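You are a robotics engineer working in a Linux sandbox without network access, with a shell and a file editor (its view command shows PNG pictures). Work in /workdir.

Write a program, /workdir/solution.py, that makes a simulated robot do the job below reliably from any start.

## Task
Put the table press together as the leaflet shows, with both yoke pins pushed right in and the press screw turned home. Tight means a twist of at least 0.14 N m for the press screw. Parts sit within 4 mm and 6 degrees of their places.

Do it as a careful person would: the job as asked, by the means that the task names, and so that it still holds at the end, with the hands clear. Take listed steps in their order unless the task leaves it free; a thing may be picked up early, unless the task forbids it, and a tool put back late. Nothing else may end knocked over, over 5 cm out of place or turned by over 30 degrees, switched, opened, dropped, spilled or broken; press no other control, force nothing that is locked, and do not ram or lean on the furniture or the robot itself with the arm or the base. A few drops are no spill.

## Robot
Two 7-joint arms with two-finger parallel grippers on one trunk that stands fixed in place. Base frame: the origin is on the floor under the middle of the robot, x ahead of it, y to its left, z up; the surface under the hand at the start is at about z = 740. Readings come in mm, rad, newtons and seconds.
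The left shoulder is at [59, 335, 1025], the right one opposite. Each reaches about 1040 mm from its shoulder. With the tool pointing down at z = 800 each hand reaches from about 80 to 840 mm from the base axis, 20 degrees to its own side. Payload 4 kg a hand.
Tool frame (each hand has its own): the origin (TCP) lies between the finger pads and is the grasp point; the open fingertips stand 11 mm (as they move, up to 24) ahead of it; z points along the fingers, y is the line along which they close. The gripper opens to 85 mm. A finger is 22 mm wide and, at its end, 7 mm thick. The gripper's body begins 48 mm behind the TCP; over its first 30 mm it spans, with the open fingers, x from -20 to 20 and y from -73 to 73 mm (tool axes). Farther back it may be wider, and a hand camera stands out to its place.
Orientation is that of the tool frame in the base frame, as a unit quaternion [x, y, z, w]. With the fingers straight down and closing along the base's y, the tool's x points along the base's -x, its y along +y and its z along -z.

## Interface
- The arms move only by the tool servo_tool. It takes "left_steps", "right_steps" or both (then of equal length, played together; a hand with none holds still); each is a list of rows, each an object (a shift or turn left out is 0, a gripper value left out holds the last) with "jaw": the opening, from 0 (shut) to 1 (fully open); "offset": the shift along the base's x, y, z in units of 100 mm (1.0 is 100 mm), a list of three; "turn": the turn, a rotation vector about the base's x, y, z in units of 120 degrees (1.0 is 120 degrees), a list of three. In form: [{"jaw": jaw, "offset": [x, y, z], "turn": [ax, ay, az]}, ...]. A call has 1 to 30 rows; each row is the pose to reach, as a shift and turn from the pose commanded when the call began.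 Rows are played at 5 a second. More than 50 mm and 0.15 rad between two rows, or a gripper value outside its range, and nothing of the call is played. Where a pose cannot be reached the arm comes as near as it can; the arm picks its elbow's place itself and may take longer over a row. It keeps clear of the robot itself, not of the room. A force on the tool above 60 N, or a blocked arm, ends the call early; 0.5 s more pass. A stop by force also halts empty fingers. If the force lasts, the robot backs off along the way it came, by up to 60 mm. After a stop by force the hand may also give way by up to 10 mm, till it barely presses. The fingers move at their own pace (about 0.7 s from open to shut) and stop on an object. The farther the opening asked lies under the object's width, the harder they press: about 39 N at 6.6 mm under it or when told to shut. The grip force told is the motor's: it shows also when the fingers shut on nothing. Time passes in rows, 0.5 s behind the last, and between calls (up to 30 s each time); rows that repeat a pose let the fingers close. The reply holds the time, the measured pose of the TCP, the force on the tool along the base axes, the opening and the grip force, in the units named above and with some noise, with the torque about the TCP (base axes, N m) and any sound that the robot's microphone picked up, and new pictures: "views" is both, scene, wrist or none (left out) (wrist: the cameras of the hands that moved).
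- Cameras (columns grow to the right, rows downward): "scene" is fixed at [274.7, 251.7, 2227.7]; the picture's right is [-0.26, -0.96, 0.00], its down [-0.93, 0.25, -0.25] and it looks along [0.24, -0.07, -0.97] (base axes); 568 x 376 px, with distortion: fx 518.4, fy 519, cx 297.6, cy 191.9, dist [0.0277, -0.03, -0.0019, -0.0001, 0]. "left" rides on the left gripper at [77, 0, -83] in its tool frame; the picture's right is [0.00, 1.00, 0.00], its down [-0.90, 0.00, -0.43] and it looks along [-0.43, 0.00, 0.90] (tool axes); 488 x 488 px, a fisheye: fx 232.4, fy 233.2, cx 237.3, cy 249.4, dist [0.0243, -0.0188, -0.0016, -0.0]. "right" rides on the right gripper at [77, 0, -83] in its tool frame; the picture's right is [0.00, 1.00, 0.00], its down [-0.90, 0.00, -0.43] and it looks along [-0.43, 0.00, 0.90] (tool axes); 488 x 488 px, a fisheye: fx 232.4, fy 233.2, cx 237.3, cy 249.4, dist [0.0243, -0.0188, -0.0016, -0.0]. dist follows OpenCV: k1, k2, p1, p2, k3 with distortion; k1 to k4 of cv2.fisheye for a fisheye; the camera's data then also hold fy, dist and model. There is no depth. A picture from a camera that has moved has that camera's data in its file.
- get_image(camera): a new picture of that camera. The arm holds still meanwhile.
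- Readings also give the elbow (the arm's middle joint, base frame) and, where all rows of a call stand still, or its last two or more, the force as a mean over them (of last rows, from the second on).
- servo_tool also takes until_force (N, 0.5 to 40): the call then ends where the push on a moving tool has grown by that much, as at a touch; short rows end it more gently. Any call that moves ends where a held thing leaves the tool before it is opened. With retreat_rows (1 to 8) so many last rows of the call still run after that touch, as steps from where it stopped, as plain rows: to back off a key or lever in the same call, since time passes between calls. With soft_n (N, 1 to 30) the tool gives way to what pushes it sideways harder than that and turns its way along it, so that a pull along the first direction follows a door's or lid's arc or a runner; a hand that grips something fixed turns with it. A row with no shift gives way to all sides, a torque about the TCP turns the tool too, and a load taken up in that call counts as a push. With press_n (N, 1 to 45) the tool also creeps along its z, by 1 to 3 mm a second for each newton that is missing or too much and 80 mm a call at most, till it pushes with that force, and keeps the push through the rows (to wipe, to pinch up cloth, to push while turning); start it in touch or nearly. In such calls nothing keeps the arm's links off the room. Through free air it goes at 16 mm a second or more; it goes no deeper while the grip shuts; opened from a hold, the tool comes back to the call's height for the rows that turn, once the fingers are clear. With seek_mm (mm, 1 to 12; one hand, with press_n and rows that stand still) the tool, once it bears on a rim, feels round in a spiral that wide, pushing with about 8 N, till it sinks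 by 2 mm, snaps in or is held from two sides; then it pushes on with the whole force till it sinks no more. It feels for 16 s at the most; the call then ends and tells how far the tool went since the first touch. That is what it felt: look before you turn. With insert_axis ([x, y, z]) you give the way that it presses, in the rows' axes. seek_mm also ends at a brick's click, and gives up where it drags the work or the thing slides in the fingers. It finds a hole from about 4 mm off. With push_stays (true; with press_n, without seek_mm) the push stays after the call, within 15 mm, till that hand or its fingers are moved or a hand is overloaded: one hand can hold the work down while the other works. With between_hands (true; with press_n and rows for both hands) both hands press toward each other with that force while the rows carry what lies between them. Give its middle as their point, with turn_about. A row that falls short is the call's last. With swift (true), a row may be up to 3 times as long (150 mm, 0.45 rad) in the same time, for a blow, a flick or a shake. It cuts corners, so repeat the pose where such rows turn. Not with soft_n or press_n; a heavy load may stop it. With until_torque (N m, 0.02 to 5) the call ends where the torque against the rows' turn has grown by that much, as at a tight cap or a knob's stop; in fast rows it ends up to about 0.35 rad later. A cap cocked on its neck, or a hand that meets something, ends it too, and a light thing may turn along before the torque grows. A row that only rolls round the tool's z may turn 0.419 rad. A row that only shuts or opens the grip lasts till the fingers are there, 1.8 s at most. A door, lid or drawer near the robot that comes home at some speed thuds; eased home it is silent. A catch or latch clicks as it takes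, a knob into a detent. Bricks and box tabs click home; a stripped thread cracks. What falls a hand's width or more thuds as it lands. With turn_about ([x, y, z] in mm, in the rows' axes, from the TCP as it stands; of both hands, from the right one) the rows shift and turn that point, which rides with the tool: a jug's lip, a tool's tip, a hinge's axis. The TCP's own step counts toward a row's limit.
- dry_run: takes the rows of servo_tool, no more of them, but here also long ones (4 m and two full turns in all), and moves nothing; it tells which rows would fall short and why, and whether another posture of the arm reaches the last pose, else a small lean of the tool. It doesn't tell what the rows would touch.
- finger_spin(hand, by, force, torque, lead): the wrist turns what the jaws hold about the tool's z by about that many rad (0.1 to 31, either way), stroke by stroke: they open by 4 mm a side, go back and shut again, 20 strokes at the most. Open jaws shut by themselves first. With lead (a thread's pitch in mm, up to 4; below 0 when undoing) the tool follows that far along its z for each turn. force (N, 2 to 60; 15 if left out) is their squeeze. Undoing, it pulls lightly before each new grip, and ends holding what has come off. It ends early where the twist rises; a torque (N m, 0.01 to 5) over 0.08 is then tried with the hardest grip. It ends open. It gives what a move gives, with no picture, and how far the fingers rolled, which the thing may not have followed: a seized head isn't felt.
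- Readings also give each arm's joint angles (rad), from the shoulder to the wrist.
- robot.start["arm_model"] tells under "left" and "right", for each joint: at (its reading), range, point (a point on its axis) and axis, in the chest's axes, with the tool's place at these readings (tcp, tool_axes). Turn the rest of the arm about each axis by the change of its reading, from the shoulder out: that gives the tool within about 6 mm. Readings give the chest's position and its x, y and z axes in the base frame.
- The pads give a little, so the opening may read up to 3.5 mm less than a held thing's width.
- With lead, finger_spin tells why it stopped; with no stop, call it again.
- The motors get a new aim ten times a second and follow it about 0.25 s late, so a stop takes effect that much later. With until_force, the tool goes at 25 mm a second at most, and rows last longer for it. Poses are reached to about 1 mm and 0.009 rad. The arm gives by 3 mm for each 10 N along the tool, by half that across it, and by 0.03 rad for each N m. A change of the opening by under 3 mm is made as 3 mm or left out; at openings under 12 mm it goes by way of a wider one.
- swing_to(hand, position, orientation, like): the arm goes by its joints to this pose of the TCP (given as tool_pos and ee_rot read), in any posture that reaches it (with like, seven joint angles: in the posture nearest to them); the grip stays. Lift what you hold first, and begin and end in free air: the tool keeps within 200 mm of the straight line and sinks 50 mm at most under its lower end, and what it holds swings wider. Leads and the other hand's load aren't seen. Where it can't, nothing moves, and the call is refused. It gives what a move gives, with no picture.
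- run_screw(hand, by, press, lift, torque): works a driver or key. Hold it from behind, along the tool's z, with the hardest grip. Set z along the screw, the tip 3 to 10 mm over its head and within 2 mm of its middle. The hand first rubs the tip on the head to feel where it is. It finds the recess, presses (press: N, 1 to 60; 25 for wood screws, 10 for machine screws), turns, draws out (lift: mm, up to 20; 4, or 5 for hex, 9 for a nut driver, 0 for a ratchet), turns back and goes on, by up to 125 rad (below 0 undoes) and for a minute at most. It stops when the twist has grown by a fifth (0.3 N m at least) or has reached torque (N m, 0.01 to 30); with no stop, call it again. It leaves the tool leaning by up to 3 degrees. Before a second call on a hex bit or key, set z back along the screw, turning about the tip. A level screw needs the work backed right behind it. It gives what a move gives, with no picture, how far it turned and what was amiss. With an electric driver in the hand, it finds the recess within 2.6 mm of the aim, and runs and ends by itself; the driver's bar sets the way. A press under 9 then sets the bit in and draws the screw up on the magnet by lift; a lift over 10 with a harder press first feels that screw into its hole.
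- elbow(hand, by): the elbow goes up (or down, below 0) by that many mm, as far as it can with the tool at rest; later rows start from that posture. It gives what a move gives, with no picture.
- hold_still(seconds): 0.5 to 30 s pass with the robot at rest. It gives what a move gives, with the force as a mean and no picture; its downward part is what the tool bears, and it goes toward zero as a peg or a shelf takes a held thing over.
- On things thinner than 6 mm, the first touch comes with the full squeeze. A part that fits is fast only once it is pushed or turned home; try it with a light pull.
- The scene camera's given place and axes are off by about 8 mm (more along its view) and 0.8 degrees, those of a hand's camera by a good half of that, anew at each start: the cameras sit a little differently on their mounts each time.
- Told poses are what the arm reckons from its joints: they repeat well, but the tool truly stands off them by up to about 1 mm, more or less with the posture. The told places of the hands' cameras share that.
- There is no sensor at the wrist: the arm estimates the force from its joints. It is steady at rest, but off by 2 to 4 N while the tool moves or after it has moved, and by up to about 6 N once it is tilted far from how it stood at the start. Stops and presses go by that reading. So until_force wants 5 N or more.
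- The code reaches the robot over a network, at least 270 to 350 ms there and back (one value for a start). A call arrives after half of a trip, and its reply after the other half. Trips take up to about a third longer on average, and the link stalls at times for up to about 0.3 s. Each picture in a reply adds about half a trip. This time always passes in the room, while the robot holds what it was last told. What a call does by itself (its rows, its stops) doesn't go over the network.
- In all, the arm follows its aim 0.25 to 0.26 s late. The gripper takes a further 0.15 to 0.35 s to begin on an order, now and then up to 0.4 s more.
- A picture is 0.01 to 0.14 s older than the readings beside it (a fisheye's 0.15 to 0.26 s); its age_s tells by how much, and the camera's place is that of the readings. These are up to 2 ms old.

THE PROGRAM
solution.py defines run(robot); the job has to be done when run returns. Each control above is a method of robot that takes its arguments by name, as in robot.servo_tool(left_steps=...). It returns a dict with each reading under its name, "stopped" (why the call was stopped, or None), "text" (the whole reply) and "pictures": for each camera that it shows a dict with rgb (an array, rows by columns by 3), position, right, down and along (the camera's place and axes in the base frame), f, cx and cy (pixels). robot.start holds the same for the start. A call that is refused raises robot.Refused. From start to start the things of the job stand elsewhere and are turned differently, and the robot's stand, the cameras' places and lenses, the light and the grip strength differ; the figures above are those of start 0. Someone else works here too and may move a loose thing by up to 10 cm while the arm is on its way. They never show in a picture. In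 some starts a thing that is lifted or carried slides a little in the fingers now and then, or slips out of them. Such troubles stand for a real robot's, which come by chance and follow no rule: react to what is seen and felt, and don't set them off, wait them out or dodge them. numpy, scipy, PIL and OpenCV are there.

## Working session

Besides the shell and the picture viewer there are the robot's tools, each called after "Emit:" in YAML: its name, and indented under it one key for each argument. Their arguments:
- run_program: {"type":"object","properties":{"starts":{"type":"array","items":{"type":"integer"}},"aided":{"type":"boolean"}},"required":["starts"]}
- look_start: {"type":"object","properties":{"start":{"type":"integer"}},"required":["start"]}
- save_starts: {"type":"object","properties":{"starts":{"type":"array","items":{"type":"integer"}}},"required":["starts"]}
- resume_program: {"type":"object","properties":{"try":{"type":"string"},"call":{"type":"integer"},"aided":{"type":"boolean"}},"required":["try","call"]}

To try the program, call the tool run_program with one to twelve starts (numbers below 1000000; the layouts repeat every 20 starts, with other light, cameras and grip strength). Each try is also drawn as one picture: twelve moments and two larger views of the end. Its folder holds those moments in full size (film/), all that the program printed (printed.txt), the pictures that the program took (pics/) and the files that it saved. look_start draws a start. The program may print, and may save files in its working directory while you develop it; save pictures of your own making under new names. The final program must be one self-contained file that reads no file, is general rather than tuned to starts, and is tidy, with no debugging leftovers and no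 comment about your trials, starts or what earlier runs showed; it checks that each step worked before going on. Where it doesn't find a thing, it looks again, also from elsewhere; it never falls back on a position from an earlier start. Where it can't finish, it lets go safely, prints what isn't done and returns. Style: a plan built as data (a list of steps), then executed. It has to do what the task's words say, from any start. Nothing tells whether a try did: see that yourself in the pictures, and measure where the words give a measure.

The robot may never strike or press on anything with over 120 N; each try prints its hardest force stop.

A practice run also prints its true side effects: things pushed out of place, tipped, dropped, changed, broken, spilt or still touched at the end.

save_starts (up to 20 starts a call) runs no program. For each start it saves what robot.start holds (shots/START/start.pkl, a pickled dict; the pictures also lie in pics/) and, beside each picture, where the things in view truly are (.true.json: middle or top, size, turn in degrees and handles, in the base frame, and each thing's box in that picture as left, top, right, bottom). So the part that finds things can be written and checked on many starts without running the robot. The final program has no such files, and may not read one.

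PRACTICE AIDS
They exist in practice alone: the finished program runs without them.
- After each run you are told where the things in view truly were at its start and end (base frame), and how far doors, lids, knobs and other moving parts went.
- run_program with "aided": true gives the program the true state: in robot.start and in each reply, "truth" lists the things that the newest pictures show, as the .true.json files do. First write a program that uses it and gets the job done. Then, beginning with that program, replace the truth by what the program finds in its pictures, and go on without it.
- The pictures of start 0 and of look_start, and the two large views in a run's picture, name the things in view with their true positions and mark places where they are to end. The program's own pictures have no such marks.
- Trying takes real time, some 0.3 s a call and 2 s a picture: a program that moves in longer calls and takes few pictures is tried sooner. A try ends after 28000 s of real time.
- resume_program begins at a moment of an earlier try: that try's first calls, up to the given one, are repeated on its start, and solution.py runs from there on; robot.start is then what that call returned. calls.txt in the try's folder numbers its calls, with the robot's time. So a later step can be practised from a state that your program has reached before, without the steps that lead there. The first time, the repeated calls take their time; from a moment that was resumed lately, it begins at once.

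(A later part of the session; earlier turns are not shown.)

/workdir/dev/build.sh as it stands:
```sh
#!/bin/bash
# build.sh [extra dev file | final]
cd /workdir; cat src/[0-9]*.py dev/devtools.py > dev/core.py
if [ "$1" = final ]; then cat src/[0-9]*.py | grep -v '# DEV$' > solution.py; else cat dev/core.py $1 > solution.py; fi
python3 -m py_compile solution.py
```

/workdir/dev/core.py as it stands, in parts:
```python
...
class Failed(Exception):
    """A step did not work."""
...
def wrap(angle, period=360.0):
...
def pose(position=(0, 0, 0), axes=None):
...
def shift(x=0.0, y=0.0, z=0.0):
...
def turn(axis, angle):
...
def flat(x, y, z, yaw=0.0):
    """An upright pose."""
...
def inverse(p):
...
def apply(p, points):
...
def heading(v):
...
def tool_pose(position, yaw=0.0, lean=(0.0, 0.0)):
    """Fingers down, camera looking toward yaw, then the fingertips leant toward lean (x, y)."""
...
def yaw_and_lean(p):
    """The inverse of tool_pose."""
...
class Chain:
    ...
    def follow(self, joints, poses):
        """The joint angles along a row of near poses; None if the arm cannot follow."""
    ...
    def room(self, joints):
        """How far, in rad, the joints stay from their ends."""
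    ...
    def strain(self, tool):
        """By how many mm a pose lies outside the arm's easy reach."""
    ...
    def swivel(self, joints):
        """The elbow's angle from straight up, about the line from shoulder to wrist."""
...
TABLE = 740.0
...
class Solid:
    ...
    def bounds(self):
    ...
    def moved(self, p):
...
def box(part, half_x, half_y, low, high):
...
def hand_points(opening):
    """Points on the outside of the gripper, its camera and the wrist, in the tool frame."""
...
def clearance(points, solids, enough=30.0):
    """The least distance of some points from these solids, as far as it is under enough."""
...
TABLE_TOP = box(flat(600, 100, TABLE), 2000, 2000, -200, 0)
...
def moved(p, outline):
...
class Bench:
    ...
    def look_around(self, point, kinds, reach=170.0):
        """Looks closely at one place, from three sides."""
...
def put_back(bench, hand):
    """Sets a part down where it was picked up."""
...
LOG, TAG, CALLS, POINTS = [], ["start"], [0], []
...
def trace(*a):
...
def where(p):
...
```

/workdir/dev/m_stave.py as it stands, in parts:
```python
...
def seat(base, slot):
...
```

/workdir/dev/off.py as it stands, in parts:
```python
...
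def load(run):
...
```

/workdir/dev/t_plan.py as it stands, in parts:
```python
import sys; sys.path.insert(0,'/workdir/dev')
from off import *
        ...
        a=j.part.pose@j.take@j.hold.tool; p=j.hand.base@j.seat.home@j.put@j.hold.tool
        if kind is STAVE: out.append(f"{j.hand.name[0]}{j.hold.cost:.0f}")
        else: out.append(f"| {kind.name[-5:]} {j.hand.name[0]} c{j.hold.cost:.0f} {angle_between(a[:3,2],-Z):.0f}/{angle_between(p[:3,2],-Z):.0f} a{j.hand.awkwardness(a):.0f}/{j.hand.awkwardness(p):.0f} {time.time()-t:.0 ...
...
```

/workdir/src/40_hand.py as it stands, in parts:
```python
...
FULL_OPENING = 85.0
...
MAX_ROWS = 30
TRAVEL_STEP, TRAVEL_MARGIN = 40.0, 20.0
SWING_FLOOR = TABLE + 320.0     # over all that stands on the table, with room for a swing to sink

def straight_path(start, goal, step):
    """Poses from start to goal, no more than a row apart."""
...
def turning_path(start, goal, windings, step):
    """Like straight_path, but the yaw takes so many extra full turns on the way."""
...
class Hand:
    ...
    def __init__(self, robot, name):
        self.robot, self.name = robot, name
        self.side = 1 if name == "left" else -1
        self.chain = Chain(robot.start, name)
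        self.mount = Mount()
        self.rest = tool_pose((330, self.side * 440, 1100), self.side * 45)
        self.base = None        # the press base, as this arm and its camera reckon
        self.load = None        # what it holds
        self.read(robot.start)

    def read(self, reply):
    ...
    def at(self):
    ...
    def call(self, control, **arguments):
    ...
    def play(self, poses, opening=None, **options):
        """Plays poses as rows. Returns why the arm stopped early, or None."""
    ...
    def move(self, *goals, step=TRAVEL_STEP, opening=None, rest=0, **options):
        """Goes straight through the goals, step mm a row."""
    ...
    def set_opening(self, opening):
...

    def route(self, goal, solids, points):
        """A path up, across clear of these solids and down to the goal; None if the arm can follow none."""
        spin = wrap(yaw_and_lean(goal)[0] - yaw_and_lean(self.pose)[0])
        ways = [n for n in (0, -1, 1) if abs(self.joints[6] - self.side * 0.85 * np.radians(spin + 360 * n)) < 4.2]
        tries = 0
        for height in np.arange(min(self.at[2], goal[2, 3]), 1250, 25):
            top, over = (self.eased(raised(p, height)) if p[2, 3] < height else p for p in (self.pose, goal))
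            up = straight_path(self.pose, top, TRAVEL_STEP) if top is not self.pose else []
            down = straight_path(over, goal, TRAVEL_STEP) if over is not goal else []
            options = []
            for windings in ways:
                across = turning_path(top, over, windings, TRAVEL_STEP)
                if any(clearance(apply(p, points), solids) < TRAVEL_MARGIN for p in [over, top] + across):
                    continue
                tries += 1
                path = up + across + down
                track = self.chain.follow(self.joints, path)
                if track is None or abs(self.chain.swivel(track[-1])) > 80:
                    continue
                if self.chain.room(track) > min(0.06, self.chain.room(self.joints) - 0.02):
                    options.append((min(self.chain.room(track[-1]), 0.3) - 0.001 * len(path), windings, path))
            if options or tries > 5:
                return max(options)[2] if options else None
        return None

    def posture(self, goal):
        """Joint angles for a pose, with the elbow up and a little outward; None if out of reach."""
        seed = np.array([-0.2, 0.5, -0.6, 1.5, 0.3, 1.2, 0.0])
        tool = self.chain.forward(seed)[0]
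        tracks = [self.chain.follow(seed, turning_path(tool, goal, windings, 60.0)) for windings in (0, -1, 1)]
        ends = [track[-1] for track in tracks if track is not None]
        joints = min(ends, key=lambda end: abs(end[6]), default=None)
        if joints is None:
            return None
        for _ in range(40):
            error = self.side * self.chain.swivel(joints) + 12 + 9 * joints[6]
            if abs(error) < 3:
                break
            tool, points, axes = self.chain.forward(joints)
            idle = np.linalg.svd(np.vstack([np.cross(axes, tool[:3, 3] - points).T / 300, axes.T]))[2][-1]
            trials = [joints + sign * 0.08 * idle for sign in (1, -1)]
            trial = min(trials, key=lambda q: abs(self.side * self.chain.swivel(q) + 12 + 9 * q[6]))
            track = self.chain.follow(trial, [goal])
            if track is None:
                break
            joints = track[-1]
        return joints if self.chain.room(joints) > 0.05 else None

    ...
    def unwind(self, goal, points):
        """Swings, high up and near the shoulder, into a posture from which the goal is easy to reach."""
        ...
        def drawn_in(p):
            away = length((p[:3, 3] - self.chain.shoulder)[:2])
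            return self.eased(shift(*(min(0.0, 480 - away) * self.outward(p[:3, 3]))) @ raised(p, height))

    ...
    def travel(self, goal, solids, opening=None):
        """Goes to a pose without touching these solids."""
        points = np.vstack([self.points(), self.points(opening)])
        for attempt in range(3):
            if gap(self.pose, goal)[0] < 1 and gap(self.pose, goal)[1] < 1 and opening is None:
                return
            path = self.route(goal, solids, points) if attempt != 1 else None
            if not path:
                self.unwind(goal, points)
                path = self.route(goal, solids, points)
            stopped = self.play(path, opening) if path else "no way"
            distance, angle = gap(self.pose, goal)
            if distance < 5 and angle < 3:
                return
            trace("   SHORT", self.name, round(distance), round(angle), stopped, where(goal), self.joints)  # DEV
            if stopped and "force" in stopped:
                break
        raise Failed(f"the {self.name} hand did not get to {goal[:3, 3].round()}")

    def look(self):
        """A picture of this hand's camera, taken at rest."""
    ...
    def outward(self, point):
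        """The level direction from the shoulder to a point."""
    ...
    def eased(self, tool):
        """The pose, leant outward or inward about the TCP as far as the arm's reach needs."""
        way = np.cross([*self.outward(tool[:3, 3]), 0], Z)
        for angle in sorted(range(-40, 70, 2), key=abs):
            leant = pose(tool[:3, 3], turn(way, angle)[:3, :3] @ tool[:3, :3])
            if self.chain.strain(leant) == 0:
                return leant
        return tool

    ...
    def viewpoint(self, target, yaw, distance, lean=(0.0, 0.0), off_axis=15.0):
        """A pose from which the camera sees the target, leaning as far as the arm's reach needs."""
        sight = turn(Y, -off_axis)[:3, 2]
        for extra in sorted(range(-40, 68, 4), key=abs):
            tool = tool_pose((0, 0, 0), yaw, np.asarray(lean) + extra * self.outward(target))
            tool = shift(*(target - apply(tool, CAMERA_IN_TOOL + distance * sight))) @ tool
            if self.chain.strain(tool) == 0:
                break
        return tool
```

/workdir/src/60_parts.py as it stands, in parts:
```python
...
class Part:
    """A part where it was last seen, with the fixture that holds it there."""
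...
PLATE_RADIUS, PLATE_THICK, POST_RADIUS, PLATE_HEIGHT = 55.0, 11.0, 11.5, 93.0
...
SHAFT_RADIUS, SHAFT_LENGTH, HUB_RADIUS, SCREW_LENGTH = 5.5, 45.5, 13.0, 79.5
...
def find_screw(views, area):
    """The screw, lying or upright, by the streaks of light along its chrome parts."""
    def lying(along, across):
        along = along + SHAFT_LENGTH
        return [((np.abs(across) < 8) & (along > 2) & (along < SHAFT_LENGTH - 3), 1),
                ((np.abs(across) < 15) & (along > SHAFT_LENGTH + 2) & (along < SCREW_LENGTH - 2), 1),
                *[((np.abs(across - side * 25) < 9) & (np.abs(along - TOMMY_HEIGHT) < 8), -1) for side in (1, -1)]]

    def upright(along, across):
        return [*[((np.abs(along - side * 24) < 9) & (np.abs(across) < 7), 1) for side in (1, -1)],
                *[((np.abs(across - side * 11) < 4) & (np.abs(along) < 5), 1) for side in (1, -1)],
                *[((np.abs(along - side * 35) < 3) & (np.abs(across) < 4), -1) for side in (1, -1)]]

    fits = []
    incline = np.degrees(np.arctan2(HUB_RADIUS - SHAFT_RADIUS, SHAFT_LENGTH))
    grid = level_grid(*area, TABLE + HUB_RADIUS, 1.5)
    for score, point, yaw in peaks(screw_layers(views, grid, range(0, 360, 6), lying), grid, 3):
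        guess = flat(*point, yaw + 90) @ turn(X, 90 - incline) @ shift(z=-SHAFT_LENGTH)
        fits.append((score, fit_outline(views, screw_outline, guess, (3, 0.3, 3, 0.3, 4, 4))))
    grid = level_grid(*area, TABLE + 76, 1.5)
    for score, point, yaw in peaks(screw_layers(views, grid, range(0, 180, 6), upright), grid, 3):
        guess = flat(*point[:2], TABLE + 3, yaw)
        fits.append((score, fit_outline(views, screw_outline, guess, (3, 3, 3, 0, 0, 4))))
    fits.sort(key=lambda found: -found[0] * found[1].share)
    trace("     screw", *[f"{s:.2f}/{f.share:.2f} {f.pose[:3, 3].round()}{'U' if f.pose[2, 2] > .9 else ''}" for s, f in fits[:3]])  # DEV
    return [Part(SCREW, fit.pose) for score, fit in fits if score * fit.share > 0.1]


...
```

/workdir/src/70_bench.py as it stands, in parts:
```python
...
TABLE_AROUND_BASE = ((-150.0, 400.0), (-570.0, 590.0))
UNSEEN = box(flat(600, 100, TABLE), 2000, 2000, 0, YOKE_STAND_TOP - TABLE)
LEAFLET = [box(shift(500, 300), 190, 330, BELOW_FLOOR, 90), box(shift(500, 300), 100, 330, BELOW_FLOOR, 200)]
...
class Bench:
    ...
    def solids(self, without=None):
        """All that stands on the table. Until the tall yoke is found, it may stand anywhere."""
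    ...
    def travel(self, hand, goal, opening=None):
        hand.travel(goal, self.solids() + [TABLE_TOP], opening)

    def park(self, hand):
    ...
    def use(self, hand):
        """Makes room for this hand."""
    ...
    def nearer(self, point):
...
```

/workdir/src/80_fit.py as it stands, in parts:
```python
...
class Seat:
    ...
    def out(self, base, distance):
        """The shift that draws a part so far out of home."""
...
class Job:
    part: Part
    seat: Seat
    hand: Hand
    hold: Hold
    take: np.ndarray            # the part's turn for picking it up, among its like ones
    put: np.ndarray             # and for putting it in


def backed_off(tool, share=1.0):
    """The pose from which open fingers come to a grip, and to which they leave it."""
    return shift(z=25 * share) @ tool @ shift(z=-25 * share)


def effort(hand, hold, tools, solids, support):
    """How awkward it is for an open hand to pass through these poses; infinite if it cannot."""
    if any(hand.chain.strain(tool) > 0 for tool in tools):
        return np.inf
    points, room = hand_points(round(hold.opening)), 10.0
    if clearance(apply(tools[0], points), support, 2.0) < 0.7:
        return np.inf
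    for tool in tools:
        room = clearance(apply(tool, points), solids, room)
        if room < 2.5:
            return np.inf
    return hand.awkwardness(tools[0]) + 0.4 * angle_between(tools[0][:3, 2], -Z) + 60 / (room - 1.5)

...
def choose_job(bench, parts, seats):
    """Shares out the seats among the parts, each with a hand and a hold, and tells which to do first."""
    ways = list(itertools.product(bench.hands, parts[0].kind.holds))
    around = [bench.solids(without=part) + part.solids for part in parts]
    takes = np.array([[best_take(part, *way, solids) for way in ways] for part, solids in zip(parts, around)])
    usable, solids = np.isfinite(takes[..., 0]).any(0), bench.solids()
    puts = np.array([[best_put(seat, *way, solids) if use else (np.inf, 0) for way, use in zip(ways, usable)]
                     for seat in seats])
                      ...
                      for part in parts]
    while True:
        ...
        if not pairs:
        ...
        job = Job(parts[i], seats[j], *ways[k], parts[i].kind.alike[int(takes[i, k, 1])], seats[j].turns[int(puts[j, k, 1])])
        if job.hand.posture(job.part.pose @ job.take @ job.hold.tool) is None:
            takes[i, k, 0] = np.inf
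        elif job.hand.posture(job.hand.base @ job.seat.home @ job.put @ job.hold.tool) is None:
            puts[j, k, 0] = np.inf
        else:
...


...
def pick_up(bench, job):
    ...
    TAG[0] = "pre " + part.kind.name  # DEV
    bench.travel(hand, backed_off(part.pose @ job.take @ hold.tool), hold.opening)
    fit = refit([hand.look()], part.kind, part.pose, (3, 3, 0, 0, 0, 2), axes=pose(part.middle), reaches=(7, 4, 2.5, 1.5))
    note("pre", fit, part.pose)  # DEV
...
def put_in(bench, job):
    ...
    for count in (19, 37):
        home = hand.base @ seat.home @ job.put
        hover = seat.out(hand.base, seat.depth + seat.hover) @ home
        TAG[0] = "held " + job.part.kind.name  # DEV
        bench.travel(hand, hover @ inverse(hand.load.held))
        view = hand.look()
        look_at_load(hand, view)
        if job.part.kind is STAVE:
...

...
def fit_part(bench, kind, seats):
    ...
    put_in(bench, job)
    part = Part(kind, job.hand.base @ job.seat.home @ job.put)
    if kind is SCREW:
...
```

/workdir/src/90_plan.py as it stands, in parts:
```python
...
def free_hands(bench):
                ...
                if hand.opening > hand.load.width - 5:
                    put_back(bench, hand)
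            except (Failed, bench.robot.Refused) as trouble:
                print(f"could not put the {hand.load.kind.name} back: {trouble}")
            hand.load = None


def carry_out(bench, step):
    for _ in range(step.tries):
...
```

```bash
cd /workdir && cat > dev/ed.py <<'E'
def sub(p,a,b):
    p='/workdir/src/'+p if not p.startswith('/') else p
    s=open(p).read(); assert s.count(a)==1,(p,s.count(a),a); open(p,'w').write(s.replace(a,b))
def between(p,a,z,b):
    "replace from the start of a up to the start of z (z None: to the end)"
    p='/workdir/src/'+p if not p.startswith('/') else p
    s=open(p).read(); assert s.count(a)==1,(p,s.count(a),a); i=s.index(a); j=len(s) if z is None else s.index(z,i+1)
    open(p,'w').write(s[:i]+b+s[j:])
E
python3 - <<'E'
import sys; sys.path.insert(0,'/workdir/dev')
from ed import *
sub('40_hand.py',"tool_pose((330, self.side * 440, 1100), self.side * 45)","tool_pose((480, self.side * 520, 1150), self.side * 60)")
sub('40_hand.py',"TRAVEL_STEP, TRAVEL_MARGIN = 40.0, 20.0\n","TRAVEL_STEP, CARRY_STEP, TRAVEL_MARGIN = 36.0, 22.0, 20.0\n")
between('40_hand.py',"    def route(self","    def posture(self",'''    def hurdle(self, line, solids, points, step):
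        """The line of poses, raised just so far that these points of the tool pass over the solids."""
        floor = min(line[0][2, 3], line[-1][2, 3])
        ceiling = max(solid.bounds[1, 2] for solid in solids) + np.linalg.norm(points, axis=1).max()

        def at_height(p, height):
            return self.eased(shift(z=height - p[2, 3]) @ p)

        def lowest(p):
            heights = np.arange(floor, ceiling, 12.0)[::-1]
            return next((h + 12 for h in heights if clearance(apply(at_height(p, h), points), solids) < TRAVEL_MARGIN), floor)

        needed = np.array([lowest(p) for p in line])
        needed[[0, -1]] = np.maximum(needed[[0, -1]], (line[0][2, 3], line[-1][2, 3]))
        index = np.arange(len(line))
        needed = (needed - 0.8 * step * (np.abs(index - index[:, None]) - 1).clip(0)).max(1)
        needed = np.minimum(np.maximum.accumulate(needed), np.maximum.accumulate(needed[::-1])[::-1])
        corners = [line[0], *(at_height(p, height) for p, height in zip(line, needed)), line[-1]]
        return [p for a, b in zip(corners, corners[1:]) for p in straight_path(a, b, 1.35 * step)]

    def route(self, start, joints, goal, solids, points, step):
        """A low path clear of these solids that the arm can follow from these joint angles; None if there is none."""
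        spin = wrap(yaw_and_lean(goal)[0] - yaw_and_lean(start)[0])
        options = []
        for windings in (0, -1, 1):
            if abs(joints[6] - self.side * 0.85 * np.radians(spin + 360 * windings)) < 4.2:
                path = self.hurdle([start] + turning_path(start, goal, windings, step), solids, points, step)
                track = self.chain.follow(joints, path)
                if track is not None and abs(self.chain.swivel(track[-1])) < 80 and \\
                        self.chain.room(track) > min(0.06, self.chain.room(joints) - 0.02):
                    options.append((min(self.chain.room(track[-1]), 0.3) - 0.001 * len(path), windings, path))
        return max(options)[2] if options else None

''')
sub('40_hand.py',"shift(*(min(0.0, 480 - away) * self.outward","shift(*((480 - away) * self.outward")
sub('40_hand.py','''        points = np.vstack([self.points(), self.points(opening)])
        for attempt''','''        points = self.points() if opening is None else np.vstack([self.points(), self.points(opening)])
        step = CARRY_STEP if self.load else TRAVEL_STEP
        for attempt''')
sub('40_hand.py',"self.route(goal, solids, points) if attempt","self.route(self.pose, self.joints, goal, solids, points, step) if attempt")
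sub('40_hand.py',"                path = self.route(goal, solids, points)\n","                path = self.route(self.pose, self.joints, goal, solids, points, step)\n")
sub('40_hand.py','''        way = np.cross([*self.outward(tool[:3, 3]), 0], Z)
''','''        if self.chain.strain(tool) == 0:
            return tool
        way = np.cross([*self.outward(tool[:3, 3]), 0], Z)
''')
sub('70_bench.py',"        hand.travel(goal, self.solids() + [TABLE_TOP], opening)\n",
'''        """A part is carried low; an empty hand keeps above things that may have been moved."""
        hand.travel(goal, self.solids() + [TABLE_TOP if hand.load else LOW_THINGS], opening)
''')
sub('70_bench.py',"UNSEEN = box(","LOW_THINGS = box(flat(600, 100, TABLE), 2000, 2000, 0, PLATE_HEIGHT)\nUNSEEN = box(")
# the screw lies flat on its hub
sub('60_parts.py',"    incline = np.degrees(np.arctan2(HUB_RADIUS - SHAFT_RADIUS, SHAFT_LENGTH))\n","")
sub('60_parts.py',"turn(X, 90 - incline)","turn(X, 90)")
# jobs know their poses and check the way between them
sub('80_fit.py','''    put: np.ndarray             # and for putting it in
''','''    put: np.ndarray             # and for putting it in

    @property
    def grip(self):
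        return self.part.pose @ self.take @ self.hold.tool

    @property
    def home(self):
        return self.hand.base @ self.seat.home @ self.put

    @property
    def hover(self):
        return self.seat.out(self.hand.base, self.seat.depth + self.seat.hover) @ self.home

    def workable(self, bench, joints):
        """Whether the arm can carry the part to its seat from these joint angles over the part."""
        points = np.vstack([hand_points(round(self.hold.width)), apply(inverse(self.hold.tool), self.part.kind.points)])
        return joints is not None and self.hand.route(backed_off(self.grip), joints, self.hover @ self.hold.tool,
                                                      bench.solids(self.part) + [TABLE_TOP], points, TRAVEL_STEP) is not None
''')
sub('80_fit.py','''        if job.hand.posture(job.part.pose @ job.take @ job.hold.tool) is None:
            takes[i, k, 0] = np.inf
        elif job.hand.posture(job.hand.base @ job.seat.home @ job.put @ job.hold.tool) is None:
''','''        joints = job.hand.posture(job.grip)
        if joints is None:
            takes[i, k, 0] = np.inf
        elif job.hand.posture(job.home @ job.hold.tool) is None or not job.workable(bench, joints):
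''')
sub('80_fit.py','''    bench.travel(hand, backed_off(part.pose @ job.take @ hold.tool), hold.opening)
''','''    bench.travel(hand, backed_off(job.grip), hold.opening)
    if not job.workable(bench, hand.joints):
        hand.unwind(hand.pose, hand.points())
        bench.travel(hand, backed_off(job.grip))
''')
sub('80_fit.py','''        home = hand.base @ seat.home @ job.put
        hover = seat.out(hand.base, seat.depth + seat.hover) @ home
''','''        home = job.home
''')
sub('80_fit.py',"bench.travel(hand, hover @ inverse(hand.load.held))\n        view = hand.look()\n",
"bench.travel(hand, job.hover @ inverse(hand.load.held))\n        view = hand.look()\n        trace('  hover', hand.force, hand.reply[hand.name + '_grasp_force'], hand.opening, hand.joints)  # DEV\n")
sub('80_fit.py',"part = Part(kind, job.hand.base @ job.seat.home @ job.put)","part = Part(kind, job.home)")
E
cat > src/85_screw.py <<'E'


# ---------------------------------------------------------------- turning the screw

NUT_TOP = TABLE + 207.0
THREAD_LENGTH = 9.0
TIGHT = 0.3                     # N m, twice what is asked for


def twist(hand):
    hand.call("hold_still", seconds=1.0)
    return hand.moment[2]


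def spin(hand, centre, angle, step, **options):
    """Turns the upright hand about a point, clockwise as seen from above."""
    yaw = yaw_and_lean(hand.pose)[0]
    angles = np.linspace(0, angle, int(np.ceil(abs(angle) / step)) + 1)[1:]
    return hand.play([tool_pose(centre, yaw - a) for a in angles], **options)


def grip_hub(hand, centre):
    """Shuts the fingers on the hub, with the tommy bar between them and the wrist wound back."""
    for _ in range(3):
        hand.set_opening(0)
        if abs(hand.opening - 2 * HUB_RADIUS) < 3:
            return
        trace("  grip", hand.opening)  # DEV
        hand.set_opening(FULL_OPENING)
        spin(hand, centre, -70 if hand.side * hand.joints[6] > -0.7 else 70, 15)
    raise Failed("the fingers find no hold on the screw")


def tighten(hand, centre):
    """Turns on slowly till the twist is high, and lets go. Returns the twist that the screw bore."""
    if not spin(hand, centre, 50, 2, until_torque=TIGHT + 0.2):
        trace("    tighten free")  # DEV
        return 0.0
    spin(hand, centre, 2, 1)
    borne = twist(hand)
    hand.set_opening(FULL_OPENING)
    free = twist(hand)
    trace(f"    tighten {where(hand.pose)} {borne:.2f} open {free:.2f}")  # DEV
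    return borne - free


def turn_home(bench):
    """Turns the screw by its hub, a quarter turn at a time, till it is tight on the nut."""
    screw = bench.fitted[-1]
    hand = bench.use(bench.nearer(screw.middle))
    centre = np.array([*hand.base[:2, 3], NUT_TOP + SCREW_LENGTH - SHAFT_LENGTH + 4])
    wound_back = heading(hand.outward(centre)) + hand.side * 165 + 45
    TAG[0] = "turn"  # DEV
    bench.travel(hand, tool_pose(centre + 55 * Z, wound_back + wrap(heading(screw.pose[:3, 0]) - wound_back, 180)), FULL_OPENING)
    hand.look()  # DEV
    hand.move(shift(z=-55) @ hand.pose, step=12, until_force=10)
    for _ in range(45):
        if hand.side * hand.joints[6] > 0.4:
            hand.set_opening(FULL_OPENING)
            spin(hand, centre, -180, 15)
            hand.look()  # DEV
        if hand.opening > 3 * HUB_RADIUS:
            grip_hub(hand, centre)
        stopped = spin(hand, (*centre[:2], hand.at[2]), 90, 11.5, press_n=6, until_torque=TIGHT)
        trace(f"  stroke {hand.opening} {where(hand.pose)} now {hand.moment[2]:.2f}", hand.force, hand.joints[6], str(stopped)[:20])  # DEV
        if stopped and tighten(hand, (*centre[:2], hand.at[2])) > TIGHT:
            hand.look()  # DEV
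            hand.move(shift(z=55) @ hand.pose, step=15)
            hand.look()  # DEV
            return
    hand.set_opening(FULL_OPENING)
    raise Failed("the screw does not come tight")
E
sed -i 's/^        if kind is STAVE: out.append(f"{j.hand.name\[0\]}{j.hold.cost:.0f}")/        if kind is STAVE: out.append(f"{j.hand.name[0]}{j.hold.cost:.0f}"+(f"({time.time()-t:.0f}s)" if time.time()-t>4 else ""))/' dev/t_plan.py
rm -f /tmp/bench*.pkl; dev/build.sh; export OMP_NUM_THREADS=1; (timeout 550 python3 dev/t_plan.py 0 1 2 3 4 5 6 7 9 > /tmp/o1 2>&1 & timeout 550 python3 dev/t_plan.py 10 11 12 14 15 16 17 18 19 > /tmp/o2 2>&1; wait); cat /tmp/o1 /tmp/o2 | sed 's/missing {}//; s/ l0/l/g; s/ r0/r/g' | cut -c1-330
```

```text
0 t9  l203llllllllrrr | hoop l c0 0/0 a0/0 1s | plate l c3 10/10 a0/0 1s | yoke r c4 15/15 a0/0 1s | pin l c9 0/20 a0/1 3s | pin l c12 10/31 a0/23 1s | screw r c6 20/20 a0/0 0s
1 t11 rrrrllllllll | hoop l c0 0/0 a0/0 1s | plate l c0 0/0 a0/0 1s | yoke r c2 5/5 a0/0 0s | pin l c9 0/30 a0/0 3s | pin l c9 0/30 a0/31 2s | screw r c3 10/10 a0/0 0s
2 t13 rrrrrrllllll | hoop l c0 0/0 a0/0 1s | plate l c0 0/0 a0/0 1s | yoke r c0 0/0 a0/0 0s | pin l c3 0/20 a0/13 3s | pin l c9 0/30 a0/0 4s | screw r c0 0/0 a0/0 0s
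3 t9  r3 r3llllllllll | hoop l c0 0/0 a0/0 1s | plate l c6 20/20 a0/0 1s | yoke r c6 20/20 a0/0 0s | pin l c9 0/20 a0/31 3s | pin l c9 0/30 a0/5 2s | screw r c41 21/70 a0/0 1s
4 t11 rrllllllllll | hoop l c0 0/0 a0/0 1s | plate l c0 0/0 a0/0 1s | yoke r c4 15/15 a0/0 0s | pin l c9 0/20 a0/37 2s | pin l c9 0/40 a0/3 2s | screw r c61 20/90 a0/0 1s
5 t11 rrrrrrllllll | hoop l c0 0/0 a0/0 1s | plate l c0 0/0 a0/0 1s | yoke r c0 0/0 a0/0 0s | pin r c9 0/30 a8/0 3s | pin l c9 0/30 a0/16 1s | screw r c0 0/0 a0/0 0s
6 t12 llllllllllll | hoop l c0 0/0 a0/0 1s | plate l c0 0/0 a0/0 1s | yoke r c4 15/15 a0/0 0s | pin r c9 0/30 a0/0 2s | pin l c9 0/20 a3/37 2s | screw l c61 17/90 a0/0 1s
7 t9  r3 r3llllllllll | hoop l c0 0/0 a0/0 1s | plate l c3 10/10 a0/0 1s | yoke r c6 20/20 a0/0 0s | pin r c9 0/30 a0/0 2s | pin l c9 0/30 a14/31 2s | screw l c35 20/70 a0/0 1s
9 t12 rrrrrrllllll | hoop l c0 0/0 a0/0 1s | plate l c0 0/0 a0/0 1s | yoke r c0 1/0 a0/0 0s | pin r c12 14/22 a0/0 2s | pin l c9 0/20 a0/0 2s | screw r c29 4/90 a0/0 2s
10 t11 rrrrrrllllll | hoop l c0 0/0 a0/0 1s | plate l c0 0/0 a0/0 1s | yoke r c0 0/0 a0/0 0s | pin l c9 0/30 a0/22 2s | pin l c9 0/30 a0/0 2s | screw r c29 0/90 a0/0 1s
11 t11 rrrrrrllllll | hoop l c0 0/0 a0/0 1s | plate l c0 0/0 a0/0 1s | yoke r c2 5/5 a0/0 0s | pin r c9 0/30 a0/0 2s | pin l c9 0/20 a0/30 2s | screw r c47 22/70 a0/0 1s
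12 t8 rrrrrlllllll | hoop l c0 0/0 a0/0 1s | plate l c0 0/0 a0/0 1s | yoke r c2 5/5 a0/0 1s | pin l c10 11/21 a0/0 3s | pin l c14 15/33 a0/16 1s 
   NOJOB press screw
14 t9  l203 l203lllllrrrrr | hoop l c0 0/0 a0/0 1s | plate l c0 0/0 a0/0 1s | yoke r c2 5/5 a0/0 1s | pin r c9 0/30 a30/6 2s | pin l c6 10/30 a0/20 1s | screw l c134 17/90 a0/0 0s
15 t11 rrrrrrllllll | hoop l c0 0/0 a0/0 1s | plate l c0 0/0 a0/0 1s | yoke r c2 5/5 a0/0 1s | pin l c14 15/33 a0/21 3s | pin l c9 0/20 a0/0 2s | screw r c55 15/90 a0/0 1s
16 t12 rrrrrrllllll | hoop l c0 0/0 a0/0 1s | plate l c0 0/0 a0/0 1s | yoke r c0 0/0 a0/0 1s | pin r c9 0/30 a0/0 2s | pin l c9 0/20 a0/23 2s | screw r c67 20/70 a0/0 1s
17 t11 rrrrrrrlllll | hoop l c0 0/0 a0/0 1s | plate l c0 0/0 a0/0 1s | yoke r c0 0/0 a0/0 0s | pin r c12 14/22 a6/0 2s | pin l c9 0/20 a0/0 2s | screw r c75 16/90 a0/0 1s
18 t11 rrrrrrllllll | hoop l c0 0/0 a0/0 1s | plate l c0 0/0 a0/0 1s | yoke r c0 0/0 a0/0 0s | pin r c9 0/30 a0/0 2s | pin l c9 0/40 a1/23 2s | screw r c29 1/90 a0/0 3s
19 t11 rrrrrrllllll | hoop l c0 0/0 a0/0 1s | plate l c0 0/0 a0/0 1s | yoke r c2 5/5 a0/0 0s | pin r c9 0/30 a0/0 3s | pin l c9 0/20 a0/30 2s | screw r c26 10/90 a0/0 1s
```

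```bash
cd /workdir && python3 - <<'E'
import sys; sys.path.insert(0,'/workdir/dev')
from ed import *
sub('90_plan.py','''                    put_back(bench, hand)
''','''                    put_back(bench, hand)
                else:
                    load, hand.load = hand.load, None
                    trace("SLIP", load.kind.name, where(hand.pose), "from", load.origin[:3, 3], hand.reply["text"][-300:]); TAG[0] = "slip"  # DEV
                    hand.look()  # DEV
                    bench.look_around(np.array([*hand.at[:2], TABLE]), [load.kind])
''')
sub('90_plan.py','''print(f"could not put the {hand.load.kind.name} back: {trouble}")''','''print(f"freeing the {hand.name} hand: {trouble}")''')
E
cat > dev/sumr.py <<'E'
"sumr.py NNN : short summary of the traces of a run"
import sys,glob,re
for f in sorted(glob.glob(f'/workdir/runs/{sys.argv[1]}_*/trace.txt'),key=lambda f:int(f.split('start')[1].split('/')[0])):
    L=open(f).read().split('\n'); out=[]; pk={}; kind=None
    for l in L:
        if l.startswith('JOB'): kind=l.split()[1] if l.split()[1]!='press' and l.split()[1]!='pressing' else l.split()[2]; pk.setdefault(kind,[]).append(0)
        if l.startswith('  peck') and kind: pk[kind][-1]+=1
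        if re.match(r'TROUBLE|SLIP|CRASH|   SHORT|   STOP|   SOUND|  grip',l): out.append(l[:int(sys.argv[2]) if len(sys.argv)>2 else 170])
    print('==',f.split('/')[-2],' '.join(k+':'+','.join(map(str,v)) for k,v in pk.items()),'swings',sum('SWING' in l for l in L),'strokes',sum('  stroke' in l for l in L),[l.split()[-3:] for l in L if 'tighten [' in l])
    for l in out[:int(sys.argv[3]) if len(sys.argv)>3 else 8]: print('   ',l.strip())
E
dev/build.sh && echo built
```

```text
built
```

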